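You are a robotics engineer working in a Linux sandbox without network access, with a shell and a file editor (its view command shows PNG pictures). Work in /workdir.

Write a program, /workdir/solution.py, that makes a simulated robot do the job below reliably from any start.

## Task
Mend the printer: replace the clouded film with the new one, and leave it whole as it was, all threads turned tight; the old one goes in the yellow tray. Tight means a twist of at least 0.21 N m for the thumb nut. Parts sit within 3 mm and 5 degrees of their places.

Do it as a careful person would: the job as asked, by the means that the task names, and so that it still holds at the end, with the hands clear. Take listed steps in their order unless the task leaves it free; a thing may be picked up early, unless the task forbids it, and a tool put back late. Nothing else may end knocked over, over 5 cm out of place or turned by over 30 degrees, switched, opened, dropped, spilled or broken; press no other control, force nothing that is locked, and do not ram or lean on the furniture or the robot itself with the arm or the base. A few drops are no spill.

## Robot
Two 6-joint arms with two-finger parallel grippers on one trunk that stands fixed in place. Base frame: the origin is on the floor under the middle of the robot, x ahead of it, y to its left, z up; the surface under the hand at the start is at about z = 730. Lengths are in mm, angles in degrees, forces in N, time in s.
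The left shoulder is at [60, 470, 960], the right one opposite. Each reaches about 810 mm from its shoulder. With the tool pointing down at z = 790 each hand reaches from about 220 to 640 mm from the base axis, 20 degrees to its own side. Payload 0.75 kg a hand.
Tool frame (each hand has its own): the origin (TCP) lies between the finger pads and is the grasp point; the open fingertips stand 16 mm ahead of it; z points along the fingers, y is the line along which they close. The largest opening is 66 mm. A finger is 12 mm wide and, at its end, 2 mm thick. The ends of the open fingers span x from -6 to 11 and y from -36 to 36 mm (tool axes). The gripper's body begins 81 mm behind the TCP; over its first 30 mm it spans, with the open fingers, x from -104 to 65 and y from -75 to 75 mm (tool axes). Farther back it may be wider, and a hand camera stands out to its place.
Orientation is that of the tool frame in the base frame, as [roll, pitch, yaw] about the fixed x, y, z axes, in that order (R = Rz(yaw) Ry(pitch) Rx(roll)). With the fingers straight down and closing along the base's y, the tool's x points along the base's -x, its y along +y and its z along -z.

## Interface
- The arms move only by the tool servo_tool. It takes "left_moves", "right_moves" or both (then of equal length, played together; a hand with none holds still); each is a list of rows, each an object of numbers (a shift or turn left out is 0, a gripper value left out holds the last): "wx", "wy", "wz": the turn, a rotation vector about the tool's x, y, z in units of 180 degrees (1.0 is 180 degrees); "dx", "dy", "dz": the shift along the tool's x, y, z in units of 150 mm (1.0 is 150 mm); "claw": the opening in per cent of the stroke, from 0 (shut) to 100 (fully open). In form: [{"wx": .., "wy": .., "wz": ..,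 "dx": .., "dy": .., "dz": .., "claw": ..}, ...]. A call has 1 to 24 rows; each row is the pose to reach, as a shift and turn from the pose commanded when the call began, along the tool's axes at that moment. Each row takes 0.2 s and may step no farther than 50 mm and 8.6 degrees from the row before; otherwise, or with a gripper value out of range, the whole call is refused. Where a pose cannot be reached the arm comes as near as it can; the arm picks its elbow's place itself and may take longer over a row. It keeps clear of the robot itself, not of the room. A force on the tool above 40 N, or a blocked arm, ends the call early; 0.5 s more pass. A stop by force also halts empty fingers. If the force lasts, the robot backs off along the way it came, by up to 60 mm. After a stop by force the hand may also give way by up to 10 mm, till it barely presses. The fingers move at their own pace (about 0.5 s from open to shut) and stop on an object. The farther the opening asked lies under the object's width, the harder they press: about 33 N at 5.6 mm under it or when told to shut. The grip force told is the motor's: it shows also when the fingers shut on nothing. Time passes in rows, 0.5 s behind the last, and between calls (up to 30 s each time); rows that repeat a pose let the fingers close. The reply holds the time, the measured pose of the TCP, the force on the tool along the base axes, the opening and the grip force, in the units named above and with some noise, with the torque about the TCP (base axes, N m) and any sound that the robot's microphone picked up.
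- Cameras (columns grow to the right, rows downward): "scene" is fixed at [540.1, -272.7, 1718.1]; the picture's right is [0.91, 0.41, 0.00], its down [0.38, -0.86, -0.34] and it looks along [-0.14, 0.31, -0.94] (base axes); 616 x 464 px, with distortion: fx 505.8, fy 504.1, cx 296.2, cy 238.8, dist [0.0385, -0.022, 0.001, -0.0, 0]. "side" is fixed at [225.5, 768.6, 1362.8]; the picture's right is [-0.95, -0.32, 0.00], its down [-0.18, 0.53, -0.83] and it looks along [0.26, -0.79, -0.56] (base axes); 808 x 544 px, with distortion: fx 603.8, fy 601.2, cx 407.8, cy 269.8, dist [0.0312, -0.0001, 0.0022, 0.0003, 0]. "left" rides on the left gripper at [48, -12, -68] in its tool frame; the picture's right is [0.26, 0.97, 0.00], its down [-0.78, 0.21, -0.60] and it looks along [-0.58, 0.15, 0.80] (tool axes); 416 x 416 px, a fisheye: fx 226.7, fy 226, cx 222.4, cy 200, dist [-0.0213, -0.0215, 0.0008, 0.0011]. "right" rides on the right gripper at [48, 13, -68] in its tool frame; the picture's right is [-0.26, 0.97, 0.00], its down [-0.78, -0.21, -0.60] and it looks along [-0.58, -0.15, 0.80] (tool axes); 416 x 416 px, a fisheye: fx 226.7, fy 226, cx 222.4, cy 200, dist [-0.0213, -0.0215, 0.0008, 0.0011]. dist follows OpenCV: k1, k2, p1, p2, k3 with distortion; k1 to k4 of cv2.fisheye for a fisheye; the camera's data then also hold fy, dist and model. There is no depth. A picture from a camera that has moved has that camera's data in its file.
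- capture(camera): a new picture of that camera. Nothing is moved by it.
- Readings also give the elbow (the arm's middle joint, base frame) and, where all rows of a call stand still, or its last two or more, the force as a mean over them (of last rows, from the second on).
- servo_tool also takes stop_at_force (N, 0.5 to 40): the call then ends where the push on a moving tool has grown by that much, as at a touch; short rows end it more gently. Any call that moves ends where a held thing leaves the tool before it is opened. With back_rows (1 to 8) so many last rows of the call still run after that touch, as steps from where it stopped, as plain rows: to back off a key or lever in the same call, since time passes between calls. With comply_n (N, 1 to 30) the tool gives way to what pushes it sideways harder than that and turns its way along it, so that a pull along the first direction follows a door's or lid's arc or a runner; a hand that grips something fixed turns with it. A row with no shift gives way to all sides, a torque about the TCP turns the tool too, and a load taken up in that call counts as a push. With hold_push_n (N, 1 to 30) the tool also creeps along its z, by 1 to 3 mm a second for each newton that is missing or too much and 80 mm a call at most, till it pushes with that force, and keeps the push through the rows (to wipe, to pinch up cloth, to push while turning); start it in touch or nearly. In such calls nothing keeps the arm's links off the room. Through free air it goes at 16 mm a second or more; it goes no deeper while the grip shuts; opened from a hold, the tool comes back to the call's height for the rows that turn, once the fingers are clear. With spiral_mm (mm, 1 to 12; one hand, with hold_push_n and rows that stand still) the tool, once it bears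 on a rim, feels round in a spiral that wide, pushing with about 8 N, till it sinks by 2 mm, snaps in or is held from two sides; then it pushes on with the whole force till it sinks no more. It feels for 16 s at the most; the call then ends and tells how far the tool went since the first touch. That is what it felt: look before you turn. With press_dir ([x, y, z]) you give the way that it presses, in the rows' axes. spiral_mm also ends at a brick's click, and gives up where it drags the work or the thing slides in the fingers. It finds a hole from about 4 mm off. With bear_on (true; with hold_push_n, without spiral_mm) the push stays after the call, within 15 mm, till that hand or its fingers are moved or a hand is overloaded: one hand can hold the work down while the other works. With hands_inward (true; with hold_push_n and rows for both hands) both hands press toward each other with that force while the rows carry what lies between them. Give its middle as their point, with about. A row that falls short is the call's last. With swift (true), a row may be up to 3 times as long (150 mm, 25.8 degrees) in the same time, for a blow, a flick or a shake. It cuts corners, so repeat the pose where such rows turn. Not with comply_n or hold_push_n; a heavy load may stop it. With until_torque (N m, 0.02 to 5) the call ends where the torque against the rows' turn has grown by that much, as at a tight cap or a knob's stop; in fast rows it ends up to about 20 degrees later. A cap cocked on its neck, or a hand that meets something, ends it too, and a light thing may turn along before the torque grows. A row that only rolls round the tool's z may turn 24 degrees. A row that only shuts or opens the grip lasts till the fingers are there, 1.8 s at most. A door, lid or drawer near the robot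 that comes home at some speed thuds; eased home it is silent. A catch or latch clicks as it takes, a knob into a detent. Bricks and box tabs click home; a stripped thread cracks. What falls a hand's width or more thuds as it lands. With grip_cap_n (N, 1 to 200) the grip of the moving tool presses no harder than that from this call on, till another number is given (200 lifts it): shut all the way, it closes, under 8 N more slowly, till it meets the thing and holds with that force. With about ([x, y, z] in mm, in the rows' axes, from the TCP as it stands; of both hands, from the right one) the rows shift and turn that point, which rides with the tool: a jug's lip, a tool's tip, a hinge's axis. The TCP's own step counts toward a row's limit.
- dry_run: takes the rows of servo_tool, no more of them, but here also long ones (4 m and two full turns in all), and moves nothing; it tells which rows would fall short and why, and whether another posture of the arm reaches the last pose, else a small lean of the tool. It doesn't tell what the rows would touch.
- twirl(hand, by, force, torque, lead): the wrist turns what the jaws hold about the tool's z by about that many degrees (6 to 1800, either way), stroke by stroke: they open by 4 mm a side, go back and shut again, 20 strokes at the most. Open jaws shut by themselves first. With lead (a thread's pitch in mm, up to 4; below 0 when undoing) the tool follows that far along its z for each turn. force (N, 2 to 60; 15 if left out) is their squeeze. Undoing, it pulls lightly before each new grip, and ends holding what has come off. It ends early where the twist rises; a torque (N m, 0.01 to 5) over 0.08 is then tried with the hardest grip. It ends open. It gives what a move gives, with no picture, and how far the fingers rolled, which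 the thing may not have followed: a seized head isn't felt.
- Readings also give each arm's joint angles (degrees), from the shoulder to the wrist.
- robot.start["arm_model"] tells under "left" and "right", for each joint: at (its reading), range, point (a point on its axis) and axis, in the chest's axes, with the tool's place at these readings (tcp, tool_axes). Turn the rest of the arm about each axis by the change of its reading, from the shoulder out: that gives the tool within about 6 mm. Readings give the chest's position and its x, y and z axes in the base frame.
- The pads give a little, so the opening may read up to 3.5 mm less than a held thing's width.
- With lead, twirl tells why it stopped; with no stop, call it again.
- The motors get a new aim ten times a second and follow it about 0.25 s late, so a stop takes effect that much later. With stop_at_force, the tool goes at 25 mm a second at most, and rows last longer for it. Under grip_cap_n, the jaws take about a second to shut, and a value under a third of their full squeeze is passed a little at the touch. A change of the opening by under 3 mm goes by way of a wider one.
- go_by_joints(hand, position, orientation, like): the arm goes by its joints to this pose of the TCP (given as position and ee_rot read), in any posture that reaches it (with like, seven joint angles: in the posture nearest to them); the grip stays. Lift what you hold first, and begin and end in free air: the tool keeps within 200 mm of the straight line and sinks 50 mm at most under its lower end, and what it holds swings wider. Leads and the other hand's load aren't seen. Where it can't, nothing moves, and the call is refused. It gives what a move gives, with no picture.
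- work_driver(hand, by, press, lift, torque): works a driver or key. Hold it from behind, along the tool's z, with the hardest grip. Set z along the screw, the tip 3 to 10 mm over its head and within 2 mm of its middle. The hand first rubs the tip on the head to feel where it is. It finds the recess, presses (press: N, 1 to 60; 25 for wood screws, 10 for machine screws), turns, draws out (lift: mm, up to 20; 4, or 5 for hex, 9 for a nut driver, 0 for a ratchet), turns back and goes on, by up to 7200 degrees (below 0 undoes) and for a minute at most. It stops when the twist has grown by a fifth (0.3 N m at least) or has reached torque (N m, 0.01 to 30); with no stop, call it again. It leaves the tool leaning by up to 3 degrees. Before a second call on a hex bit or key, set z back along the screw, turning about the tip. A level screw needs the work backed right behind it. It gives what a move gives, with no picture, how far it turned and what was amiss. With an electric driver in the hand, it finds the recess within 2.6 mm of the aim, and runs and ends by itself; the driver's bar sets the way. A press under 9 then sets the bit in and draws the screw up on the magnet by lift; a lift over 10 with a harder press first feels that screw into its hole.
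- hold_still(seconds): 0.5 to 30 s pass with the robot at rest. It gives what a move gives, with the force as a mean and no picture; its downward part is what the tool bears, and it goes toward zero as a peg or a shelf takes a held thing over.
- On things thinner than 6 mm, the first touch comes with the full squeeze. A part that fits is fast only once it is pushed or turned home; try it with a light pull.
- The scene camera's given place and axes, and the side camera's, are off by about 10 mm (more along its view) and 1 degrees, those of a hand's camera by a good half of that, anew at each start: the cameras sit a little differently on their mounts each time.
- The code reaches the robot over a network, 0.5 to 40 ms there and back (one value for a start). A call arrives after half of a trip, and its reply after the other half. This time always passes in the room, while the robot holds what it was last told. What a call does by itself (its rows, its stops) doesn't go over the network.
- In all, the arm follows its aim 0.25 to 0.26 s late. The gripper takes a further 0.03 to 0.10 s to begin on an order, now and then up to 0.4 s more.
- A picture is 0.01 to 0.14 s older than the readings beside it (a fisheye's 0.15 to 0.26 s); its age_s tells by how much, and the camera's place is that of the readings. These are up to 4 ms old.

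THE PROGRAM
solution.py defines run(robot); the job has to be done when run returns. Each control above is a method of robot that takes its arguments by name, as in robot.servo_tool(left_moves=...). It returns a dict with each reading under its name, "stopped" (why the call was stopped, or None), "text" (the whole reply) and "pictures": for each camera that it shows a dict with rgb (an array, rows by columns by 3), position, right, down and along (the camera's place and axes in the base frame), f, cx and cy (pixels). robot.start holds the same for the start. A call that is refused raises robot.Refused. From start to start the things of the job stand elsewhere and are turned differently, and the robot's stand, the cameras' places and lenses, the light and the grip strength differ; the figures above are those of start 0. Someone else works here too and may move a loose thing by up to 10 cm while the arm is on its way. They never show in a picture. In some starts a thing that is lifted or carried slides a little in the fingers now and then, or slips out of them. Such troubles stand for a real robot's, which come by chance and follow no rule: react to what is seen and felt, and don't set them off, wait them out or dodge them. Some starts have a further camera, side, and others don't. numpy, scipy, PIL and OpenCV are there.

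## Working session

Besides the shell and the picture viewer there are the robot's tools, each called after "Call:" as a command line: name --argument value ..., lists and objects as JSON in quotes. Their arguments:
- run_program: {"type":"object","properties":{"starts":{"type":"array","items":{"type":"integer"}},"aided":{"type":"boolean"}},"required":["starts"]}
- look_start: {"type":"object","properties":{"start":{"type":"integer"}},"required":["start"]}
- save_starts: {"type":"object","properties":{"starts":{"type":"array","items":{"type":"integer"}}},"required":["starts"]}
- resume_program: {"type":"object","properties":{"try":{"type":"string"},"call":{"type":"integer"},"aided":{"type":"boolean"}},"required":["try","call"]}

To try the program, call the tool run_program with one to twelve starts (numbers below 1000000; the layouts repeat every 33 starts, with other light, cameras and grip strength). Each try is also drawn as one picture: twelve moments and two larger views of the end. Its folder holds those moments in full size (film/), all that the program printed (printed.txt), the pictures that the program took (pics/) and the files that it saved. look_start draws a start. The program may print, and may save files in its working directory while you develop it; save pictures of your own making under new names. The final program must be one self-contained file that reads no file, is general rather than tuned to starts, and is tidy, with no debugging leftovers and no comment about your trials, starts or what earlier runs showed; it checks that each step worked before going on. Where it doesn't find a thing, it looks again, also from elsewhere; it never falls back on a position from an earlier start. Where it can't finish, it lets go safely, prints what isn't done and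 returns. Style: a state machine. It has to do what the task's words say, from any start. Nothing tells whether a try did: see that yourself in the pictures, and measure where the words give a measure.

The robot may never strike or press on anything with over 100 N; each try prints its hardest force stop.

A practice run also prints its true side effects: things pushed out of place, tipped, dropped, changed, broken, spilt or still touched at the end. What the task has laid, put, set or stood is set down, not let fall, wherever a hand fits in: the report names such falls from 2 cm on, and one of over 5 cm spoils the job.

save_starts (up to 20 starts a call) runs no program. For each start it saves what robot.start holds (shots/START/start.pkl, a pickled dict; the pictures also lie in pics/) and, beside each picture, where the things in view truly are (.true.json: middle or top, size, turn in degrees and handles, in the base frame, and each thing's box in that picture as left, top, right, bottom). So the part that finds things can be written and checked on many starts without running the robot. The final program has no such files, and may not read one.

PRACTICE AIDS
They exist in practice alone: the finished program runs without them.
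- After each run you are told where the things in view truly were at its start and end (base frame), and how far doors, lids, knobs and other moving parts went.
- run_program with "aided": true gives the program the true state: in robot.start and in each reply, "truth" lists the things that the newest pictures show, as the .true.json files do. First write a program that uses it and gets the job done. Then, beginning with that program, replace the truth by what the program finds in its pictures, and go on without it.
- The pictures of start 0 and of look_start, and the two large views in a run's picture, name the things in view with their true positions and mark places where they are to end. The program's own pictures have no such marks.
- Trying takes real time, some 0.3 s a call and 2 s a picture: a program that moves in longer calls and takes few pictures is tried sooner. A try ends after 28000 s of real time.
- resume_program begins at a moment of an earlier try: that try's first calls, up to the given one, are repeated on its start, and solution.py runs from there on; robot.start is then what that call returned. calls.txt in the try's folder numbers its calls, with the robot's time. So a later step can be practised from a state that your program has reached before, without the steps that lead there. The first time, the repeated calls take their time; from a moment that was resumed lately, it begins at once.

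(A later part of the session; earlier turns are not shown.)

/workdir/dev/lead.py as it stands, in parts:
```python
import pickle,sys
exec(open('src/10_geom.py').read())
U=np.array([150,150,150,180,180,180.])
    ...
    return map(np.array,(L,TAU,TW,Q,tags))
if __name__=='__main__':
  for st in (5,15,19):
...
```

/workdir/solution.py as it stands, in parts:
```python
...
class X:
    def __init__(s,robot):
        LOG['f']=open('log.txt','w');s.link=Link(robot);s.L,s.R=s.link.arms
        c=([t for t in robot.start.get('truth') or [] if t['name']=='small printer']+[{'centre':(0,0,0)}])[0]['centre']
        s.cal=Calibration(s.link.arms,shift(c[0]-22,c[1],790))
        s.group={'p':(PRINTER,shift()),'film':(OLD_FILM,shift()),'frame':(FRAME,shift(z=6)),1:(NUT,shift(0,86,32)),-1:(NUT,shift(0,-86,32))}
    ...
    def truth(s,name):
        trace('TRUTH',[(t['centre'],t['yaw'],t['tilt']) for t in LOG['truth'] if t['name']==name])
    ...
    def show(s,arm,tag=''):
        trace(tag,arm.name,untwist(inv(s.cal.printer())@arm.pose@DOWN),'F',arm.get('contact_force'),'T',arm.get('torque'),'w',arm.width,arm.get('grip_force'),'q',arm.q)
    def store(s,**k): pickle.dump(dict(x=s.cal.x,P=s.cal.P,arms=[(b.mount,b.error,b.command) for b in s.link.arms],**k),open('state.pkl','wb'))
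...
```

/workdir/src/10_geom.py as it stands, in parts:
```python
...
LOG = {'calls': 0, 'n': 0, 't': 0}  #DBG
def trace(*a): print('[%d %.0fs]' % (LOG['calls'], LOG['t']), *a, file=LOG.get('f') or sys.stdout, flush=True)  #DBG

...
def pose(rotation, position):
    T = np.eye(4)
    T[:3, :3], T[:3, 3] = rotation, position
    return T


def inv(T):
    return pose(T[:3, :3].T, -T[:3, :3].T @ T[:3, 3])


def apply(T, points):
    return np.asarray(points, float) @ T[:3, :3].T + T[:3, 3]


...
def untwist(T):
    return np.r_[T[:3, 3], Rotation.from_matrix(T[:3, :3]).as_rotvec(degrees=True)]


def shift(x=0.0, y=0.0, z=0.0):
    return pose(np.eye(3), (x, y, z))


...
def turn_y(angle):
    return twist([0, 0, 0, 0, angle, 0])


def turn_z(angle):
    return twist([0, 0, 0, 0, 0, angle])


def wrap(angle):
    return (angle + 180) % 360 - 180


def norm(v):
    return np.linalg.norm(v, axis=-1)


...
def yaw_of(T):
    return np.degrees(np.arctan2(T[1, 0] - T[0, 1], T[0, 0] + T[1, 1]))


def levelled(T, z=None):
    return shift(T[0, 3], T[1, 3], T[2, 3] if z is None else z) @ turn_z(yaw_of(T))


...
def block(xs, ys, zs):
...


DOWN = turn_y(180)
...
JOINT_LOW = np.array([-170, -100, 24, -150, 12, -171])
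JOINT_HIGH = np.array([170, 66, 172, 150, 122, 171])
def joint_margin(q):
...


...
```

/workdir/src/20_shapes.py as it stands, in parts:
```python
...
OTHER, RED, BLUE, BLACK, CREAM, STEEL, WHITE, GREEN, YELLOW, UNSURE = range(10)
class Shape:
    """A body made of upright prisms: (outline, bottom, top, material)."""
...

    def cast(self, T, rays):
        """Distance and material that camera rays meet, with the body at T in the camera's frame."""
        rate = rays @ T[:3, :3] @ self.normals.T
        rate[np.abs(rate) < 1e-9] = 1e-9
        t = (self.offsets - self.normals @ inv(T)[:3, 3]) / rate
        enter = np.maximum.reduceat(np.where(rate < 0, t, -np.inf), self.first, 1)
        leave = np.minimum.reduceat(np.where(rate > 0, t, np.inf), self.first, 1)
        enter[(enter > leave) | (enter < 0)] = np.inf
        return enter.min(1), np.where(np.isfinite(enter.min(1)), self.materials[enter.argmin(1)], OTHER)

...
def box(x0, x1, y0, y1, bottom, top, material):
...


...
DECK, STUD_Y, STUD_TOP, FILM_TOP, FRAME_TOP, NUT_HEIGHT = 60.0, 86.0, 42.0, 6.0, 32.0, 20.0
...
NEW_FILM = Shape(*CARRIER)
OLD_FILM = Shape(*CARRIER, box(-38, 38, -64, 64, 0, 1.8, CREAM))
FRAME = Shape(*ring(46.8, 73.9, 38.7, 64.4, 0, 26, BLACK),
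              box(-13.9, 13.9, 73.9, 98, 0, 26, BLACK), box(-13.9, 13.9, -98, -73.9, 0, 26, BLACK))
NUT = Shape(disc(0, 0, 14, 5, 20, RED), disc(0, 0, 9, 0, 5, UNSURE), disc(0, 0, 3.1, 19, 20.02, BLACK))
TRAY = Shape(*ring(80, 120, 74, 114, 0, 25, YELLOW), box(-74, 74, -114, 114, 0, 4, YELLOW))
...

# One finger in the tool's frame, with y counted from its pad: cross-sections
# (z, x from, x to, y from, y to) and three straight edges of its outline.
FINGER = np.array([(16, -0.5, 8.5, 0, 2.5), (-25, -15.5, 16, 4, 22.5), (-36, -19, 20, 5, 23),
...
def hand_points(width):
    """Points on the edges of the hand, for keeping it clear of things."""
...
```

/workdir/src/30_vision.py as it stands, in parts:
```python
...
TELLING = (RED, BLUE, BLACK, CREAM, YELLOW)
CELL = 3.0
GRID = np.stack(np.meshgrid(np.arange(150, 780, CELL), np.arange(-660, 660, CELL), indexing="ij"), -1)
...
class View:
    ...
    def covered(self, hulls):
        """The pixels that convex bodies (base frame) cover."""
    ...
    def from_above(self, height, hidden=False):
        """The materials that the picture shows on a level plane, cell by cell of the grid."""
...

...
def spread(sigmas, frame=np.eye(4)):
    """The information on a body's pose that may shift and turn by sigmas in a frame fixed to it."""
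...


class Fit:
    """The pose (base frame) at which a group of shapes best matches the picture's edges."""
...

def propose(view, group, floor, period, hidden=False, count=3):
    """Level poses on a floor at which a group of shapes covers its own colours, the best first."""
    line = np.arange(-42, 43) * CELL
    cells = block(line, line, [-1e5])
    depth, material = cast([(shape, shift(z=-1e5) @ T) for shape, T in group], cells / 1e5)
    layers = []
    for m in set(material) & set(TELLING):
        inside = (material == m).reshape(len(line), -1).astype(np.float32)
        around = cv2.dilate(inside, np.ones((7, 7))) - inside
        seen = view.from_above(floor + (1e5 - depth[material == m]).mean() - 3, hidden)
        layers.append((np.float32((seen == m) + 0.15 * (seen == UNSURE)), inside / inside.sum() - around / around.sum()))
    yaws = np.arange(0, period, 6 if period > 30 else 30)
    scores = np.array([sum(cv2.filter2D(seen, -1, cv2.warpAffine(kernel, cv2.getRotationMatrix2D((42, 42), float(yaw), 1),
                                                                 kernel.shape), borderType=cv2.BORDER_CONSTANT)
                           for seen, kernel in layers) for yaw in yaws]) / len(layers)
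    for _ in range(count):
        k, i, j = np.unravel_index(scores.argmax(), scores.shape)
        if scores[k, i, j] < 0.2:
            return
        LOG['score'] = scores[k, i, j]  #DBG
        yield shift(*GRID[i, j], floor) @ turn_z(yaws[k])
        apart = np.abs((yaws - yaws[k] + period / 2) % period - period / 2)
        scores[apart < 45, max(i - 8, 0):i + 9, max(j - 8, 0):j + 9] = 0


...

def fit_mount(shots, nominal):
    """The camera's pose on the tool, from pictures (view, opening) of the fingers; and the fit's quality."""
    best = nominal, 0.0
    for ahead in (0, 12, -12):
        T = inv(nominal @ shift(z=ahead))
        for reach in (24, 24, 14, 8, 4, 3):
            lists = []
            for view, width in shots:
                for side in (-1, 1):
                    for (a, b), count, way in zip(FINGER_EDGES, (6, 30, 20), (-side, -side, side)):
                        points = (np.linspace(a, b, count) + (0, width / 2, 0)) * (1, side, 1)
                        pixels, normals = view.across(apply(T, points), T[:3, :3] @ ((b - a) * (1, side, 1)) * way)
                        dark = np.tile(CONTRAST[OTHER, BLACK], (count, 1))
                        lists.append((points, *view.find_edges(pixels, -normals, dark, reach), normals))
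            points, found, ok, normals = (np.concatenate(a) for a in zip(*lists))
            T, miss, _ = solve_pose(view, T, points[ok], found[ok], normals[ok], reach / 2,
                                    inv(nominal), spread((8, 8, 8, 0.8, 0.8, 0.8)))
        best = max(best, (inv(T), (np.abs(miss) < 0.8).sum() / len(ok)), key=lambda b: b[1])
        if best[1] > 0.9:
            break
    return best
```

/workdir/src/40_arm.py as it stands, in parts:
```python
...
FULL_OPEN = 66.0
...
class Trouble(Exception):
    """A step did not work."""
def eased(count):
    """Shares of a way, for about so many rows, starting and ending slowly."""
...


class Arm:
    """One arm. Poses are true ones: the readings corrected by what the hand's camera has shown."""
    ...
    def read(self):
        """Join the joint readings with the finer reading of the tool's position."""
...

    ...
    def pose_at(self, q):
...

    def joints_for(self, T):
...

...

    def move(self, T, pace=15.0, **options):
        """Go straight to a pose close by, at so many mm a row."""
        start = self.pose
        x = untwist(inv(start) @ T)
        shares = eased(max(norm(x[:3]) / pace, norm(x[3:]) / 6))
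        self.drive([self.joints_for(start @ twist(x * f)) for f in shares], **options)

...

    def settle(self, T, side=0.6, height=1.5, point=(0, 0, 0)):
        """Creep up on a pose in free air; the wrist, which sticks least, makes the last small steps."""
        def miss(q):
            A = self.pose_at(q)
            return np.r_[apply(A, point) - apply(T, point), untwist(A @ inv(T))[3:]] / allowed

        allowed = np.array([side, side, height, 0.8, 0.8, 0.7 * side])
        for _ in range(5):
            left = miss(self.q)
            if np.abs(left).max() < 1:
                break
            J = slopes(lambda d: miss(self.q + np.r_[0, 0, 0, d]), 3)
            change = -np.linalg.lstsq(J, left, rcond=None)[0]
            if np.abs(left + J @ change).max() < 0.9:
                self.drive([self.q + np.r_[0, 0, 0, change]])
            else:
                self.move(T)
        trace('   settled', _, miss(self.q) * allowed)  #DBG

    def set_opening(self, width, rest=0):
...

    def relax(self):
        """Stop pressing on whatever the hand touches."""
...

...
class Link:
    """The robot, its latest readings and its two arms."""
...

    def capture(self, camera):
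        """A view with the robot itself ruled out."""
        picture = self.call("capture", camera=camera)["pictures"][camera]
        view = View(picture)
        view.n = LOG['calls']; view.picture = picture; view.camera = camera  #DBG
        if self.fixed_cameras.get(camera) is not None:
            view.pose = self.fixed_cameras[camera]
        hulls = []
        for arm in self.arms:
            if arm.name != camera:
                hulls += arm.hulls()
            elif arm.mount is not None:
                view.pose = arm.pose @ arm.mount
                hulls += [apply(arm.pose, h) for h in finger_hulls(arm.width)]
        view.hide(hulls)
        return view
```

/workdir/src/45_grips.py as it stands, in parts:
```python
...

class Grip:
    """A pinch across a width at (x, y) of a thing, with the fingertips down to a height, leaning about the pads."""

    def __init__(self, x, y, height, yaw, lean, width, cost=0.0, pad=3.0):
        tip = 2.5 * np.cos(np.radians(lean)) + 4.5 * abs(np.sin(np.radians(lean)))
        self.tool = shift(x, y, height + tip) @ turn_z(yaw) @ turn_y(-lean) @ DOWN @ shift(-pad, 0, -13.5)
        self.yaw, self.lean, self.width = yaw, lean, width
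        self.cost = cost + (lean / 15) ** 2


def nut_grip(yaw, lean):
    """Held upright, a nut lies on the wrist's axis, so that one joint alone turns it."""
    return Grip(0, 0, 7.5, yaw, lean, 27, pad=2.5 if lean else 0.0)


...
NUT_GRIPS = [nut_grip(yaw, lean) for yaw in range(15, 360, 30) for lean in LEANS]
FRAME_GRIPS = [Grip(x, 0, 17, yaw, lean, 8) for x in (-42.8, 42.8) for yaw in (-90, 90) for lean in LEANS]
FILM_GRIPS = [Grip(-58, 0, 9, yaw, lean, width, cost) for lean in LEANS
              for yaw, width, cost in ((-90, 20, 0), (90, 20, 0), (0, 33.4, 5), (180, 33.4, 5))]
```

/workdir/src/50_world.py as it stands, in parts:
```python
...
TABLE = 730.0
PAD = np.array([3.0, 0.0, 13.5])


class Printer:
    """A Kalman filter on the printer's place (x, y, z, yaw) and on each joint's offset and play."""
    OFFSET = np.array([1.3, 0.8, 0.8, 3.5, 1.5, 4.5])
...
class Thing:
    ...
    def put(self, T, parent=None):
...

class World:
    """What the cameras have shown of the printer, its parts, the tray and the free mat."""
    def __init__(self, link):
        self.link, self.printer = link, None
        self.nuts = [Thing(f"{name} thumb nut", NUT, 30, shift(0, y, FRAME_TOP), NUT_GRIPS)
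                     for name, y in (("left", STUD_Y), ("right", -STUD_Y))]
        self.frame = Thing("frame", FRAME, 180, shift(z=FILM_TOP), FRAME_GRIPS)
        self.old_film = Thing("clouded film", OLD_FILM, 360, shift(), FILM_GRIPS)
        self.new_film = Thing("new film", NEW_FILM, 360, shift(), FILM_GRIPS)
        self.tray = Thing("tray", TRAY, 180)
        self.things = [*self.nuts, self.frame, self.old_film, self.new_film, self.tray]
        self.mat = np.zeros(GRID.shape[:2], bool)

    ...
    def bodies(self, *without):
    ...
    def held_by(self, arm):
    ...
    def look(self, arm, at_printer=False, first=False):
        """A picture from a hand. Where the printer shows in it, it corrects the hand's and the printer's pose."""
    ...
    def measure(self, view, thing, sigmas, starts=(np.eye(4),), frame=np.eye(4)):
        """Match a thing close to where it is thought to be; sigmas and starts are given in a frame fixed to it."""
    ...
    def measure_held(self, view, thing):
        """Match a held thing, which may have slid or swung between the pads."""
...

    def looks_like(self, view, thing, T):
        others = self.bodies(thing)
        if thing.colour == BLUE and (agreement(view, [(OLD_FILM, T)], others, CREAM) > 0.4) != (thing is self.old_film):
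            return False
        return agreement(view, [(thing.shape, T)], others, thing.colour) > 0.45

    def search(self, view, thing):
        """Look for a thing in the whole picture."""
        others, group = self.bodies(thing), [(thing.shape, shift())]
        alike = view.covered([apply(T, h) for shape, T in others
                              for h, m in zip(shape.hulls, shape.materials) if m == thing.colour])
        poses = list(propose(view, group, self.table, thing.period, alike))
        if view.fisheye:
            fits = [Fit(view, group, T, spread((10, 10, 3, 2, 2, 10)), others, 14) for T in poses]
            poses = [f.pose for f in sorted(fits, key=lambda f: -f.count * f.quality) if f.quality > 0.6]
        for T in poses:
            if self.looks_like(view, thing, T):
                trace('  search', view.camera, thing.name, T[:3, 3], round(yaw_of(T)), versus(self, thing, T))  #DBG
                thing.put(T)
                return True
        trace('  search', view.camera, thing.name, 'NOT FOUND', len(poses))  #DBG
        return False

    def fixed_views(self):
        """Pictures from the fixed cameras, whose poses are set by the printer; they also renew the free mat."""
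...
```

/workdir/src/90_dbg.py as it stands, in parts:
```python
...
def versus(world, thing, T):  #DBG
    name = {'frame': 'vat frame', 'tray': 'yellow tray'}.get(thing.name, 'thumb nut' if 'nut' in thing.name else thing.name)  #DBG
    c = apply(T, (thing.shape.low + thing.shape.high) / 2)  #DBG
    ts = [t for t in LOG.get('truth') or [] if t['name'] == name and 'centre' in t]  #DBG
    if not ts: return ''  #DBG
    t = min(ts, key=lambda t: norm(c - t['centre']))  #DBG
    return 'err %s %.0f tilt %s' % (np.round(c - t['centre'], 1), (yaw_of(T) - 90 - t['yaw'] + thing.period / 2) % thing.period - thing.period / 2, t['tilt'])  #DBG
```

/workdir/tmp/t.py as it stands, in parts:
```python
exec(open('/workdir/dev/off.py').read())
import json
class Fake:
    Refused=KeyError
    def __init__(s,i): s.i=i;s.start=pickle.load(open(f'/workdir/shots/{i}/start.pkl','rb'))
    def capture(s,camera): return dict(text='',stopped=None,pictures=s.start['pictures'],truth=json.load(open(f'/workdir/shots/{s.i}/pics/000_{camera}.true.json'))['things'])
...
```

```bash
cd /workdir && python3 - <<'EOF'
s=open('src/30_vision.py').read()
a=s.index('def propose');b=s.index('    for _ in range(count):')
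s=s[:a]+'''def propose(view, group, floor, period, hidden=False, count=3):
    """Level poses on a floor at which a group of shapes covers its own colours, the best first."""
    half, far = 42, 1e5
    line = np.arange(-half, half + 1) * CELL
    material = cast([(shape, shift(z=-far) @ T) for shape, T in group], block(line, line, [-far]) / far)[1]
    materials = set(material) & set(TELLING)
    yaws = np.arange(0.0, period, 6 if period > 30 else 30)
    scores = np.zeros((len(yaws), *GRID.shape[:2]), np.float32)
    for m in materials:
        inside = np.float32(material == m).reshape(len(line), -1)
        around = cv2.dilate(inside, np.ones((7, 7))) - inside
        kernel = (inside / inside.sum() - around / around.sum()) / len(materials)
        height = np.median([apply(T, hull)[:, 2].mean() for shape, T in group for hull in shape.hulls_of(m)])
        seen = view.from_above(floor + height, hidden)
        seen = np.float32((seen == m) + 0.15 * (seen == UNSURE))
        for score, yaw in zip(scores, yaws):
            turned = cv2.warpAffine(kernel, cv2.getRotationMatrix2D((half, half), yaw, 1), kernel.shape)
            score += cv2.filter2D(seen, -1, turned, borderType=cv2.BORDER_CONSTANT)
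'''+s[b:]
open('src/30_vision.py','w').write(s)
s=open('src/20_shapes.py').read()
s=s.replace('''    def cast(self, T, rays):''','''    def hulls_of(self, material):
        return [hull for hull, m in zip(self.hulls, self.materials) if m == material]

    def cast(self, T, rays):''')
s=s.replace('''
# One finger in''','''# Space to keep out of: the robot's platform (base frame) and whatever stands behind the printer.
PLATFORM = Shape(box(-200, 178, -800, 800, 600, 836, UNSURE))
BACKDROP = Shape(box(150, 600, -70, 800, -60, 210, UNSURE), box(300, 600, -800, -70, -60, 210, UNSURE))

# One finger in''')
open('src/20_shapes.py','w').write(s)
s=open('src/50_world.py').read()
s=s.replace('''        alike = view.covered([apply(T, h) for shape, T in others
                              for h, m in zip(shape.hulls, shape.materials) if m == thing.colour])
''','''        alike = view.covered([apply(T, hull) for shape, T in others for hull in shape.hulls_of(thing.colour)])
''').replace('''        if view.fisheye:
            fits = [Fit(view, group, T, spread((10, 10, 3, 2, 2, 10)), others, 14) for T in poses]
''','''        if view.fisheye or thing.shape is not NUT:
            belief = spread((10, 10, 2, 1, 1, 10) if view.fisheye else (10, 10, 0.2, 0.1, 0.1, 10))
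            fits = [Fit(view, group, T, belief, others, 14 if view.fisheye else 4) for T in poses]
''').replace("PAD = np.array([3.0, 0.0, 13.5])\n","")
open('src/50_world.py','w').write(s)
s=open('src/45_grips.py').read()
s=s.replace('''

class Grip:''','''
PAD = np.array([3.0, 0.0, 13.5])


class Grip:''').replace("pad=3.0","pad=PAD[0]").replace("-13.5)","-PAD[2])")
s=s.replace('''def nut_grip(yaw, lean):
    """Held upright, a nut lies on the wrist's axis, so that one joint alone turns it."""
    return Grip(0, 0, 7.5, yaw, lean, 27, pad=2.5 if lean else 0.0)''','''def nut_grip(yaw, lean, firm=False):
    """On the wrist's axis, a nut is turned by one joint alone; in the middle of the pads, it is held more firmly."""
    return Grip(0, 0, 7.5, yaw, lean, 27, pad=2.5 if lean or firm else 0.0)''')
open('src/45_grips.py','w').write(s)
EOF
cat > src/60_plan.py <<'EOF'
# ---------------------------------------------------------------------------
# Choosing grips, places and ways
# ---------------------------------------------------------------------------

HOVER = 50.0
# target is the thing's pose relative to its new parent.
Plan = namedtuple("Plan", "arm grip parent target")
# The arm, lean and range of tool yaws (printer's frame) for turning a nut.
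Strokes = namedtuple("Strokes", "arm lean low high")


class Planner:
    def __init__(self, world):
        self.world, self.arms = world, world.link.arms

    def obstacles(self, *without):
        return self.world.bodies(*without) + [(PLATFORM, shift()), (BACKDROP, self.world.printer.pose)]

    def clearance(self, points, obstacles):
        return min(points[:, 2].min() - self.world.table, *[shape.distance(T, points) for shape, T in obstacles])

    def awkwardness(self, arm, T, opening, obstacles, hover=HOVER):
        """A cost for working at a tool pose; infinite where it is out of reach or blocked."""
        q = arm.joints_for(T)
        if joint_margin(q) < 1 or q[2] < 30 or joint_margin(arm.joints_for(shift(z=hover) @ T)) < -2:
            return np.inf
        if self.clearance(apply(T, hand_points(round(opening))), obstacles) < 1:
            return np.inf
        return (max(50 - q[2], 0) / 10) ** 2 + (max(15 - joint_margin(q), 0) / 5) ** 2

    def strokes(self, nut):
        """The widest stroke that either arm can make, leaning no more than it must."""
        seat, obstacles = self.world.printer.pose @ nut.seat, self.obstacles(nut)
        best, best_span = None, 0
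        for lean in (0, 10, 20, 30):
            for arm in self.arms:
                x, y, _ = apply(inv(seat), arm.chain.shoulder)
                low = None
                for yaw in np.degrees(np.arctan2(-y, -x)) + np.arange(-180, 181, 6):
                    T = seat @ nut_grip(yaw, lean).tool
                    if np.isinf(self.awkwardness(arm, T, 42, obstacles, 25)):
                        low = None
                    elif low is None:
                        low = yaw
                    elif yaw - low - lean > best_span and yaw - low >= 60:
                        best, best_span = Strokes(arm, lean, low, yaw), yaw - low - lean
            if best_span > 200:
                break
        if best is None:
            raise Trouble(f"no arm can turn the {nut.name}")
        trace('  strokes', best.arm.name, best[1:])  #DBG
        return best

    def spots(self, thing):
        """Poses (with costs) at which a thing could be set down on the free mat."""
        free = cv2.morphologyEx(np.uint8(self.world.mat), cv2.MORPH_CLOSE, np.ones((3, 3)))
        for shape, T in self.obstacles(thing):
            cells = (apply(T, np.concatenate(shape.hulls))[:, :2] - GRID[0, 0]) / CELL
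            cv2.fillConvexPoly(free, cv2.convexHull(np.int32(cells[:, ::-1].round())), 0)
        room = cv2.distanceTransform(free, cv2.DIST_L2, 3) * CELL
        centres = GRID[::5, ::5][room[::5, ::5] > 20]
        home, spots = (self.world.printer.pose @ thing.seat)[:2, 3], []
        for change in range(-180, 180, 30):
            turn = turn_z(yaw_of(thing.pose) + change)
            cells = (centres[:, None] + apply(turn, thing.shape.points)[:, :2] - GRID[0, 0]) / CELL
            cells = np.clip(cells.round().astype(int), 0, np.array(room.shape) - 1)
            for centre, gap in zip(centres, room[cells[..., 0], cells[..., 1]].min(1)):
                if gap > 10:
                    cost = norm(centre - home) / 60 + max(35 - gap, 0) / 8 + abs(change) / 90
                    spots.append((cost, shift(*centre, self.world.table) @ turn))
        return sorted(spots, key=lambda spot: spot[0])

    def holds(self, thing, T):
        """The ways (cost, arm, grip) to take a thing that lies at T."""
        obstacles = self.obstacles(thing) + [(thing.shape, T)]
        holds = [(grip.cost + self.awkwardness(arm, T @ grip.tool, grip.width + 14, obstacles), arm, grip)
                 for arm in self.arms for grip in thing.grips]
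        return sorted((hold for hold in holds if hold[0] < np.inf), key=lambda hold: hold[0])

    def direct(self, thing, parent, holds, accept=lambda target: True):
        """The best plan that brings a thing to a parent (None for the table) with one of these holds."""
        if parent is None:
            targets = self.spots(thing)
        elif parent is self.world.tray:
            targets = [(0, turn_z(yaw) @ shift(15, 0, 4)) for yaw in (0, 180)]
        elif thing.shape is NUT:
            strokes = self.strokes(thing)
            return next((Plan(arm, grip, parent, thing.seat @ turn_z(strokes.high - 3 - grip.yaw))
                         for _, arm, grip in holds if arm is strokes.arm and grip.lean == strokes.lean), None)
        else:
            targets = [(0, thing.seat @ turn_z(yaw)) for yaw in range(0, 360, thing.period)]
        obstacles, best, best_cost = self.obstacles(thing), None, np.inf
        for target_cost, target in targets:
            T = target if parent is None else parent.pose @ target
            for hold_cost, arm, grip in holds:
                if target_cost + hold_cost >= best_cost:
                    break
                cost = target_cost + hold_cost + self.awkwardness(arm, T @ grip.tool, grip.width + 10, obstacles)
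                if cost < best_cost:
                    if not accept(T):
                        break
                    best, best_cost = Plan(arm, grip, parent, target), cost
        return best

    def plan(self, thing, parent, holds=None):
        """A plan that brings a thing to a parent, or else to a spot on the table from which one does."""
        holds = holds or self.holds(thing, thing.pose)
        plan = self.direct(thing, parent, holds)
        if plan is None and parent is not None:
            plan = self.direct(thing, None, holds[:12], lambda T: self.direct(thing, parent, self.holds(thing, T)))
        if plan is None:
            raise Trouble(f"there is no way to move the {thing.name}")
        trace('  plan', thing.name, plan.arm.name, 'yaw', plan.grip.yaw, 'lean', plan.grip.lean, type(plan.parent).__name__, plan.target[:3, 3], round(yaw_of(plan.target)))  #DBG
        return plan

    def route(self, arm, goal, opening):
        """Joint angles, row by row, on the lowest way that keeps the hand and its load clear."""
        load = self.world.held_by(arm)
        points, obstacles = hand_points(round(opening)), self.obstacles(load)
        if load:
            points = np.r_[points, apply(load.local, load.shape.points)]
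        ends = [arm.pose, goal]
        gaps = [self.clearance(apply(T, points), obstacles) for T in ends]

        def clear(q):
            T = arm.pose_at(q)
            need = min(15, *[gap - 1.5 + 0.25 * norm((T - end)[:3, 3]) for gap, end in zip(gaps, ends)])
            return self.clearance(apply(T, points), obstacles) >= need

        for level in [0, *self.world.table + np.arange(80, 400, 20)]:
            raised = [np.clip(arm.joints_for(shift(z=max(level - T[2, 3], 0)) @ T), JOINT_LOW - 2, JOINT_HIGH + 2)
                      for T in ends]
            path = arm.through([arm.q, *raised, arm.joints_for(goal)], *((30, 8) if load else (55, 16)))
            if all(map(clear, [*path, *(path[1:] + path[:-1]) / 2])):
                trace('  route', arm.name, level, len(path), np.round(gaps))  #DBG
                return path
        raise Trouble(f"the {arm.name} arm finds no clear way")


EOF
python3 - <<'EOF'
s=open('src/40_arm.py').read()
s=s.replace('''    def move(self, T''','''    def through(self, corners, pace, turn):
        """Rows of joint angles along straight lines between corners, at so many mm and degrees a row."""
        steps = [untwist(inv(self.pose_at(a)) @ self.pose_at(a + (b - a) / 10)) * 10 for a, b in zip(corners, corners[1:])]
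        rows = np.cumsum([0] + [max(norm(x[:3]) / pace, norm(x[3:]) / turn, 1e-6) for x in steps])
        return np.array([np.interp(eased(rows[-1]) * rows[-1], rows, angles) for angles in np.transpose(corners)]).T

    def move(self, T''')
open('src/40_arm.py','w').write(s)
s=open('src/10_geom.py').read()
s="from collections import namedtuple\n"+s
open('src/10_geom.py','w').write(s)
EOF
cat > src/70_job.py <<'EOF'
# ---------------------------------------------------------------------------
# The job
# ---------------------------------------------------------------------------

THREAD_TURNS, PITCH = 6, 1.0
# The wrist's friction is part of the torque reading, so tight is asked for with a wide margin over 0.21 N m.
TIGHT_READING = 0.48


class Job:
    """A state machine: each state is a method that returns the next state."""

    def __init__(self, robot):
        self.link = Link(robot)
        self.world = World(self.link)
        self.planner = Planner(self.world)
        self.steps, self.plan, self.resting = [], None, set()
        self.wound = 0.0

    @property
    def thing(self):
        return self.steps[0][0]

    def run(self, state=None):
        state = state or self.calibrate_cameras
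        while state:
            checkpoint(self, state)  #DBG
            try:
                state = state()
            except Trouble as trouble:
                trace('TROUBLE', trouble)  #DBG
                print('TROUBLE', LOG['state'], trouble)  #DBG
                return

    # Moves that several states share

    @staticmethod
    def rest_pose(arm, yaw=0):
        return shift(400, arm.side * 500, 1080) @ turn_z(arm.side * yaw) @ turn_y(-55) @ DOWN

    def rest(self, *arms):
        for arm in arms:
            if arm not in self.resting:
                arm.drive(self.planner.route(arm, self.rest_pose(arm), arm.width))
                self.resting.add(arm)

    def travel(self, arm, T, opening=None):
        self.rest(*[other for other in self.link.arms if other is not arm])
        self.resting.discard(arm)
        arm.drive(self.planner.route(arm, T, opening or arm.width), rest=1, width=opening)

    def close_on(self, arm, width):
        arm.set_opening(0)
        if not (width - 4 < arm.width < width + 3 and arm.get("grip_force") > 8):
            raise Trouble(f"the fingers shut to {arm.width} mm, not on the {self.thing.name}")

    def look_at_load(self, arm, at_printer=False):
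        if not self.world.measure_held(self.world.look(arm, at_printer), self.thing):
            raise Trouble(f"the {self.thing.name} does not show in the hand")

    def slide(self, arm, height, step=10.0):
        """Go up or down in steps while the hand follows; tell whether it got there."""
        start = arm.pose
        for z in np.linspace(0, height, int(np.ceil(abs(height) / step)) + 1)[1:]:
            arm.move(shift(z=z) @ start, pace=5, free=False)
            lag = (start[2, 3] + z - arm.pose[2, 3]) * np.sign(height)
            trace('   slide %.1f lag %.1f' % (z, lag), (arm.pose - start)[:2, 3], arm.get('contact_force'))  #DBG
            if lag > 5:
                return False
        return True

    # Getting to know the scene

    def calibrate_cameras(self):
        """Find each hand camera's place on its hand from the outline of the fingers."""
        for arm in self.link.arms:
            best = 0.0
            for yaw in (0, -25, 25):
                arm.drive(arm.through([arm.q, arm.joints_for(self.rest_pose(arm, yaw))], 55, 16))
                shots = []
                for width in (FULL_OPEN, 48):
                    arm.set_opening(width, rest=1)
                    shots.append((self.link.capture(arm.name, False), arm.width))
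                mount, quality = fit_mount(shots, inv(arm.pose) @ shots[-1][0].pose)
                trace('  mount', arm.name, quality, mount[:3, 3])  #DBG
                if quality >= best:
                    arm.mount, best = mount, quality
                if best > 0.85:
                    break
            self.resting.add(arm)
        return self.find_printer

    def find_printer(self):
        if not any(self.world.find_printer(self.link.capture(camera)) for camera in self.link.fixed_cameras):
            raise Trouble("the printer is not in sight")
        return self.calibrate_arms

    def calibrate_arms(self):
        """Learn each joint's offset from views of the printer."""
        world = self.world
        for arm in self.link.arms[::-1]:
            first = True
            for distance, height, bearing, yaw in ((150, 190, 0, 30), (110, 110, -20, 10), (110, 120, 30, -30)):
                x, y, _ = apply(inv(world.printer.pose), arm.chain.shoulder)
                toward = turn_z(np.degrees(np.arctan2(-y, -x)) - arm.side * bearing)
                self.travel(arm, world.printer.pose @ toward @ shift(-distance, 0, height)
                            @ turn_z(arm.side * yaw) @ turn_y(-10) @ DOWN, FULL_OPEN if first else None)
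                world.look(arm, True, first)
                first = False
            if arm is self.link.arms[1]:
                self.rest(arm)
                views = world.fixed_views()
                for thing in (world.new_film, world.tray):
                    if not any(world.search(view, thing) for view in views):
                        raise Trouble(f"the {thing.name} is not in sight")
        trace('  calibrated', world.printer.x)  #DBG
        self.steps = ([(nut, None) for nut in world.nuts]
                      + [(world.frame, None), (world.old_film, world.tray)]
                      + [(part, world.printer) for part in (world.new_film, world.frame, *world.nuts[::-1])])
        return self.begin_step

    # Moving one part

    def begin_step(self):
        if not self.steps:
            return self.inspect
        return self.unscrew if self.thing.shape is NUT and self.thing.parent is self.world.printer else self.pick

    def end_step(self):
        self.steps.pop(0)
        return self.begin_step

    def pick(self):
        """Come down on the part, looking twice whether it is still there, and lift it."""
        world, thing = self.world, self.thing
        self.plan = arm, grip, _, _ = self.planner.plan(*self.steps[0])
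        mounted, planned = thing.parent is world.printer, thing.pose
        self.travel(arm, shift(z=HOVER) @ planned @ grip.tool, grip.width + 14)
        for height in (18, 0):
            view = world.look(arm, mounted)
            if not (mounted or world.measure_lying(view, thing) or world.search(view, thing)):
                thing.put(None)
                raise Trouble(f"the {thing.name} is not where it was")
            change = untwist(inv(planned) @ thing.pose)
            if norm(change[:3]) > 15 or norm(change[3:]) > (25 if thing.shape is NUT else 8):
                return self.pick
            arm.move(shift(z=height) @ thing.pose @ grip.tool, pace=10, rest=1)
        arm.settle(thing.pose @ grip.tool, side=0.8)
        self.close_on(arm, grip.width)
        thing.put(thing.pose, arm)
        if not mounted:
            arm.rise(25, free=False, rest=1)
        elif not self.slide(arm, STUD_TOP + 12 - thing.seat[2, 3]):
            raise Trouble(f"the {thing.name} sticks on the studs")
        self.look_at_load(arm)
        return self.mount if self.plan.parent is world.printer else self.set_down

    def set_down(self):
        """Lower the part onto the table or into the tray until it bears, let go, and see where it lies."""
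        world, thing = self.world, self.thing
        arm, grip, parent, target = self.plan

        def tool(height):
            return shift(z=height) @ (target if parent is None else parent.pose @ target) @ inv(thing.local)

        self.travel(arm, tool(45 if parent else 25))
        view = world.look(arm)
        if not world.measure_held(view, thing):
            raise Trouble(f"the {thing.name} does not show in the hand")
        if parent:
            if not world.measure_lying(view, parent):
                raise Trouble("the tray is not where it was")
            arm.settle(tool(40), side=2, height=6)
        arm.move(tool(5), pace=10)
        if self.slide(arm, -24, step=4):
            raise Trouble(f"nothing bears the {thing.name}")
        self.let_go(arm, grip)
        thing.put(thing.pose)
        arm.rise(35, rest=1)
        if not world.measure_lying(world.look(arm), thing):
            raise Trouble(f"the {thing.name} is not where it was set down")
        return self.end_step if parent is self.steps[0][1] else self.pick

    def let_go(self, arm, grip):
        arm.relax()
        arm.set_opening(grip.width + 10)

    def mount(self):
        """Bring the part's holes over the studs by sight, then lower it by feel."""
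        world, thing = self.world, self.thing
        arm, grip, printer, target = self.plan
        holes = np.array([(0, 0, 0)] if thing.shape is NUT else [(0, -STUD_Y, 0), (0, STUD_Y, 0)])

        def tool(height):
            return printer.pose @ shift(z=height - target[2, 3]) @ target @ inv(thing.local)

        def offsets():
            """Each hole's offset from the tip of its stud."""
            return apply(inv(printer.pose) @ thing.pose, holes) - apply(levelled(target, STUD_TOP), holes)

        self.travel(arm, tool(STUD_TOP + 14))
        self.look_at_load(arm, True)
        for height in (6, 3, 3):
            arm.settle(tool(STUD_TOP + height), side=0.4, height=2, point=thing.local[:3, 3])
            self.look_at_load(arm, True)
            trace('  offsets', offsets().ravel())  #DBG
            if norm(offsets()[:, :2]).max() < 0.8 and height < 6:
                break
        depth = 9
        self.slide(arm, -depth - offsets()[:, 2].mean(), step=4.5)
        self.look_at_load(arm, True)
        trace('  offsets', offsets().ravel())  #DBG
        if thing.shape is NUT:
            if offsets()[0, 2] > -2 or norm(offsets()[0, :2]) > 1.5:
                raise Trouble(f"the {thing.name} missed its stud")
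            thing.put(thing.pose, printer)
            self.wound = 0.0
            return self.screw_on
        if offsets()[:, 2].max() > -3:
            raise Trouble(f"the {thing.name} missed the studs")
        self.slide(arm, target[2, 3] - STUD_TOP - offsets()[:, 2].mean() - 4, step=8)
        self.look_at_load(arm, True)
        trace('  offsets', offsets().ravel())  #DBG
        self.let_go(arm, grip)
        thing.parent, thing.local = printer, thing.seat
        arm.rise(HOVER, rest=1)
        if not self.sits(world.look(arm, True), thing):
            raise Trouble(f"the {thing.name} is not down")
        return self.end_step

    def sits(self, view, thing):
        found = self.world.measure(view, thing, (2, 2, 4, 2, 2, 1))
        change = untwist(inv(thing.seat) @ thing.local)
        if found and norm(change[:3]) < 2.5 and norm(change[3:]) < 2:
            thing.local = thing.seat
        return found and thing.local is thing.seat

    # Turning a nut

    def nut_tool(self, strokes, yaw, firm=False):
        """The tool's pose around the nut on its stud."""
        return self.world.printer.pose @ shift(*self.thing.local[:3, 3]) @ nut_grip(yaw, strokes.lean, firm).tool

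    def tool_yaw(self, strokes):
        yaw = yaw_of(inv(self.world.printer.pose) @ strokes.arm.pose @ DOWN)
        middle = (strokes.low + strokes.high) / 2
        return middle + wrap(yaw - middle)

    def look_at_nut(self, arm):
        nut = self.thing
        nut.local = shift(*nut.seat[:2, 3], nut.local[2, 3]) @ turn_z(yaw_of(nut.local))
        if not self.world.measure(self.world.look(arm, True), nut, (2, 2, 2, 0.5, 0.5, 20), (shift(), turn_z(15))):
            raise Trouble(f"the {nut.name} does not show on its stud")

    def swing(self, strokes, angle, pace, rise=0.0, firm=False, **options):
        """Turn the hand about the stud."""
        arm, yaw = strokes.arm, self.tool_yaw(strokes)
        shares = eased(abs(angle) / pace) if strokes.lean else np.linspace(0, 1, int(abs(angle) / pace) + 2)[1:]
        path = [arm.joints_for(shift(z=rise * f) @ self.nut_tool(strokes, yaw + angle * f, firm)) for f in (0, *shares)]
        arm.drive(arm.q + np.array(path[1:]) - path[0], **options)

    def grip_flats(self, strokes, near, firm=False):
        """Open, swing to a pair of the nut's flats close to a yaw, and shut on them."""
        def flats(yaw):
            return yaw + (yaw_of(self.thing.local) - yaw) % 30 - 15

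        arm = strokes.arm
        yaw = flats(np.clip(near, strokes.low + 15, strokes.high - 15))
        self.swing(strokes, yaw - self.tool_yaw(strokes), 18 if strokes.lean else 23, width=41)
        self.look_at_nut(arm)
        arm.settle(self.nut_tool(strokes, np.clip(flats(yaw), strokes.low, strokes.high), firm), side=1.0, roll=5)
        self.close_on(arm, 27)

    def turn_nut(self, strokes, angle, press=0.0, firm=False):
        rise = PITCH * angle / 360
        self.swing(strokes, angle, 10 if strokes.lean or firm else 23, rise - press, firm, free=False)
        self.thing.local = self.thing.local @ shift(z=rise) @ turn_z(angle)
        trace('   turned %.0f' % angle, 'z %.1f' % self.thing.local[2, 3], strokes.arm.get('contact_force'), strokes.arm.get('torque'), strokes.arm.width, (inv(self.nut_tool(strokes, self.tool_yaw(strokes), firm)) @ strokes.arm.pose)[:3, 3])  #DBG

    def unscrew(self):
        """Turn the nut up stroke by stroke, trying it with a light pull near the thread's end."""
        nut, strokes = self.thing, self.planner.strokes(self.thing)
        arm = strokes.arm
        self.travel(arm, shift(z=25) @ self.nut_tool(strokes, strokes.low + 15), 41)
        self.look_at_nut(arm)
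        arm.move(self.nut_tool(strokes, strokes.low + 15), pace=10)
        turned = 0.0
        while turned < 360 * (THREAD_TURNS + 3):
            self.grip_flats(strokes, strokes.low)
            angle = strokes.high - self.tool_yaw(strokes)
            self.turn_nut(strokes, angle)
            turned += angle
            if nut.local[2, 3] > FRAME_TOP + PITCH * THREAD_TURNS - 0.7 and self.comes_off(arm):
                grip = nut_grip(0, strokes.lean)
                nut.parent, nut.local = arm, inv(grip.tool) @ turn_z(15)
                arm.rise(10, rest=1)
                self.look_at_load(arm)
                self.plan = self.planner.plan(nut, None, [(0, arm, nut_grip(-15, strokes.lean))])
                return self.set_down
        raise Trouble(f"the {nut.name} does not come off")

    def comes_off(self, arm):
        start = arm.pose
        for height in (4.5, 9):
            arm.move(shift(z=height) @ start, pace=3, free=False)
            trace('   pull', height, arm.pose[2, 3] - start[2, 3], arm.get('contact_force'))  #DBG
            if arm.pose[2, 3] - start[2, 3] < height - 3:
                arm.relax()
                return False
        return True

    def screw_on(self):
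        """Run the nut down its thread, to a little short of its seat."""
        strokes = self.planner.strokes(self.thing)
        press = 1.0
        while True:
            angle = min(self.tool_yaw(strokes) - strokes.low, 360 * THREAD_TURNS - 35 - self.wound)
            self.wound += angle
            self.turn_nut(strokes, -angle, press)
            if self.wound > 360 * THREAD_TURNS - 50:
                return self.tighten
            self.grip_flats(strokes, strokes.high)
            press = 1.0 if self.wound < 360 else 0.0

    def tighten(self):
        """Turn on in small steps until the torque shows that the nut is tight."""
        strokes = self.planner.strokes(self.thing)
        arm = strokes.arm
        while self.wound < 360 * (THREAD_TURNS + 2):
            self.grip_flats(strokes, strokes.high, firm=True)
            torque = 0.0
            while self.tool_yaw(strokes) > strokes.low + 12:
                angle = 12 if torque < 0.25 else 5
                self.wound += angle
                self.turn_nut(strokes, -angle, firm=True)
                torque = arm.get("torque")[2]
                if torque >= TIGHT_READING:
                    trace('  tight at', self.wound - 360 * THREAD_TURNS, torque)  #DBG
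                    arm.relax()
                    arm.set_opening(41)
                    arm.rise(25, rest=1)
                    self.look_at_nut(arm)
                    return self.end_step
        raise Trouble(f"the {self.thing.name} does not get tight")

    def inspect(self):
        self.rest(*self.link.arms)
        print("done")


def run(robot):
    if dev_run(robot): return  #DBG
    Job(robot).run()
EOF
python3 - <<'EOF'
s=open('src/40_arm.py').read()
s=s.replace("height=1.5, point","height=1.5, roll=None, point").replace("0.8, 0.8, 0.7 * side])","0.8, 0.8, roll or 0.7 * side])")
s=s.replace("def capture(self, camera):","def capture(self, camera, mounted=True):").replace("elif arm.mount is not None:","elif mounted:")
open('src/40_arm.py','w').write(s)
s=open('src/50_world.py').read()
s=s.replace('''    def looks_like(''','''    def measure_lying(self, view, thing):
        return self.measure(view, thing, (8, 8, 2, 1, 1, 10), (shift(), turn_z(15 if thing.shape is NUT else 4), turn_z(-4)))

    def looks_like(''')
open('src/50_world.py','w').write(s)
EOF
cat >> src/90_dbg.py <<'EOF'
CLASSES = 'Job Link Arm Chain World Printer Thing Planner Grip Shape Plan Strokes'.split()  #DBG
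SHARED = 'NUT FRAME OLD_FILM NEW_FILM TRAY NUT_GRIPS FRAME_GRIPS FILM_GRIPS'.split()  #DBG
def checkpoint(job, state):  #DBG
    LOG['state'] = state.__name__ + (' ' + job.thing.name if job.steps else '')  #DBG
    trace('STATE', LOG['state'], 'cpu %.0f' % time.process_time())  #DBG
    if not LOG.get('f'): return  #DBG
    class P(pickle.Pickler):  #DBG
        def persistent_id(self, o):  #DBG
            if o is job.link.robot: return 'robot'  #DBG
            if o is job.link.reading: return 'reading'  #DBG
            return next((n for n in CLASSES + SHARED if globals()[n] is o), None)  #DBG
    with open('job%04d.pkl' % LOG['calls'], 'wb') as f: P(f).dump((job, state.__name__, LOG['calls']))  #DBG
    pickle.dump(LOG.get('moves'), open('moves.pkl', 'wb'))  #DBG
def load_job(path, robot):  #DBG
    reading = dict(robot.start)  #DBG
    class U(pickle.Unpickler):  #DBG
        def persistent_load(self, n): return robot if n == 'robot' else reading if n == 'reading' else globals()[n]  #DBG
    return U(open(path, 'rb')).load()  #DBG
def dev_run(robot):  #DBG
    LOG['f'] = open('log.txt', 'w')  #DBG
    if not globals().get('RESUME'): return False  #DBG
    job, state, LOG['calls'] = load_job('/workdir/runs/' + RESUME, robot)  #DBG
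    job.run(getattr(job, state))  #DBG
    return True  #DBG
EOF
cat > build.sh <<'EOF'
#!/bin/bash
# build.sh [resume-file]
cd /workdir; cat src/*.py > solution.py
if [ -n "$1" ]; then echo "RESUME = '$1'" >> solution.py; fi
python3 -m pyflakes solution.py 2>/dev/null | head; python3 -c "exec(open('/workdir/solution.py').read())"; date
EOF
chmod +x build.sh; ./build.sh
cat > dev/fake.py <<'EOF'
# kinematic stand-in for the robot: checks planning and control flow offline (perception is replaced by belief)
exec(open('/workdir/dev/off.py').read())
import json
class Fake:
    class Refused(Exception): pass
    def __init__(s,i):
        s.i=i;s.start=pickle.load(open(f'/workdir/shots/{i}/start.pkl','rb'));s.t=0;s.truth={}
        for f in glob.glob(f'/workdir/shots/{i}/pics/*.true.json'):
            for t in json.load(open(f))['things']:
                if 'centre' in t: s.truth[t['name']]=t
        s.r={k:v for k,v in s.start.items() if k!='pictures'};s.r['text']='';s.r['stopped']=None
    def capture(s,camera): return dict(text='',stopped=None,pictures=s.start['pictures'])
def patch(r,job,jitter=None):
    w=job.world
    def drive(self,path,rest=0,free=True,width=None):
        for q in path:
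            if joint_margin(q)<-3: raise Trouble(f'beyond reach {q}')
        r.t+=0.5*(1+len(path)//24)+0.2*(len(path)+rest)+0.3*(width is not None);LOG['t']=r.t;LOG['calls']+=1
        q=np.array(path[-1]);th=w.held_by(self)
        if th and LOG['state'].split()[0] in('set_down','mount'):
            low=w.table+4*(job.plan.parent is w.tray) if LOG['state'].startswith('set_down') else 790+th.seat[2,3]+6*(th.shape is NUT)
            d=low-(self.pose_at(q)@th.local)[2,3]
            if d>0:q=self.joints_for(shift(z=d)@self.pose_at(q))
        self.q=q
        if width is not None:self.width=width
    Arm.drive=drive
    def so(self,width,rest=0): self.width=width;r.t+=1
    Arm.set_opening=so
    Job.close_on=lambda self,arm,width: so(arm,width)
    globals()['fit_mount']=lambda shots,nom:(nom,1)
    World.look=lambda *a,**k:None
    World.measure=lambda *a,**k:True
    Job.comes_off=lambda self,arm: self.thing.local[2,3]>38 and (arm.rise(9) or True)
    get=Arm.__dict__.get('_get') or Arm.get;Arm._get=get
    Arm.get=lambda self,k:[0,0,0.13+max(0,job.wound-2160)*0.0125] if k=='torque' else get(self,k)
    c=r.truth['small printer']['centre'];P=shift(c[0]-22,c[1],790)
    def fp(self,view):
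        self.printer=Printer(self.link.arms,P)
        for p in [*self.nuts,self.frame,self.old_film]: p.parent,p.local=self.printer,p.seat
        return True
    World.find_printer=fp
    def fv(self):
        g=GRID-P[:2,3];self.mat=(g[...,0]>-230)&(g[...,0]<160)&(g[...,1]>-400)&(g[...,1]<330)&(GRID[...,0]>215);return [None]
    World.fixed_views=fv
    def search(self,view,th):
        t=r.truth['new film' if th is self.new_film else 'yellow tray']
        T=shift(*t['centre'][:2],730)@turn_z(t['yaw'])
        th.put(T@turn_z(90)@shift(10) if th is self.new_film else T);return True
    World.search=search
if __name__=='__main__':
  for i in (list(map(int,sys.argv[1:])) or range(33)):
    t0=time.time();r=Fake(i);job=Job(r);patch(r,job);out=[]
    if len(sys.argv)!=2: trace=lambda *a: out.append(a)
    job.run()
    print(i,job.world.printer.x[:2],'sim %.0f cpu %.0f'%(r.t,time.time()-t0),[(o[1][0],o[2][0],round(o[2][2]-o[2][1])) for o in out if o[0]=='  strokes'][:2],[(o[2][0],o[4],o[6])+(tuple((o[8][:2]-job.world.printer.x[:2]).astype(int).tolist())+(o[9],) if o[7]=='NoneType' else ()) for o in out if o[0]=='  plan'][:6],flush=True)
EOF
export OMP_NUM_THREADS=1 OPENBLAS_NUM_THREADS=1; timeout 550 python3 dev/fake.py 5 1 10 24 6 18 0 7| tr -d "'"
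```

```text
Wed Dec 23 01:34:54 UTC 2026
TROUBLE set_down right thumb nut the right arm finds no clear way
5 [383.  25.] sim 161 cpu 1 [(l, 0, 336), (r, 0, 336)] [(l, -15, 0, -113, 125, 105), (r, -15, 0, 37, -160, -155)]
TROUBLE calibrate_arms beyond reach [ 49.71  63.8   18.11   9.46 101.08 -66.07]
1 [ 433. -125.] sim 22 cpu 0 [] []
done
10 [483. -75.] sim 603 cpu 2 [(l, 30, 132), (r, 0, 336)] [(l, -15, 30, -123, 105, 34), (r, -15, 0, 57, -165, -171), (r, -90, 0, -153, -45, 0), (l, 90, -30), (r, -90, 0), (r, -90, 0)]
done
24 [483.  75.] sim 604 cpu 2 [(l, 0, 336), (r, 30, 132)] [(l, -15, 0, -123, 90, 117), (r, -15, 30, -48, -165, 128), (l, -90, 0, -153, -60, 0), (l, 90, 0), (r, -90, -30), (l, -90, 0)]
TROUBLE set_down clouded film the left arm finds no clear way
6 [ 383. -125.] sim 226 cpu 1 [(r, 0, 336), (r, 0, 336)] [(r, -15, 0, -113, 125, -124), (r, -15, 0, 37, -160, -168), (r, -90, 0, 97, -265, 0), (l, 90, -30)]
done
18 [383.  75.] sim 505 cpu 2 [(l, 0, 336), (l, 0, 336)] [(l, -15, 0, -113, 120, 169), (l, -15, 0, -113, -90, 157), (r, -90, -20, -53, -300, 60), (l, 90, 0), (r, -90, 0, 37, -225, -128), (r, -90, -10)]
done
0 [433. -25.] sim 468 cpu 2 [(l, 0, 336), (r, 0, 336)] [(l, -15, 0, -133, 85, 105), (r, -15, 0, -133, -80, -133), (r, 90, 0, -148, -230, 0), (l, 90, -10), (r, -90, 0), (r, 90, 0)]
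TROUBLE set_down right thumb nut the right arm finds no clear way
7 [433.  75.] sim 162 cpu 1 [(l, 0, 336), (r, 0, 336)] [(l, -15, 0, -133, 90, 113), (r, -15, 0, 17, -165, -156)]
```

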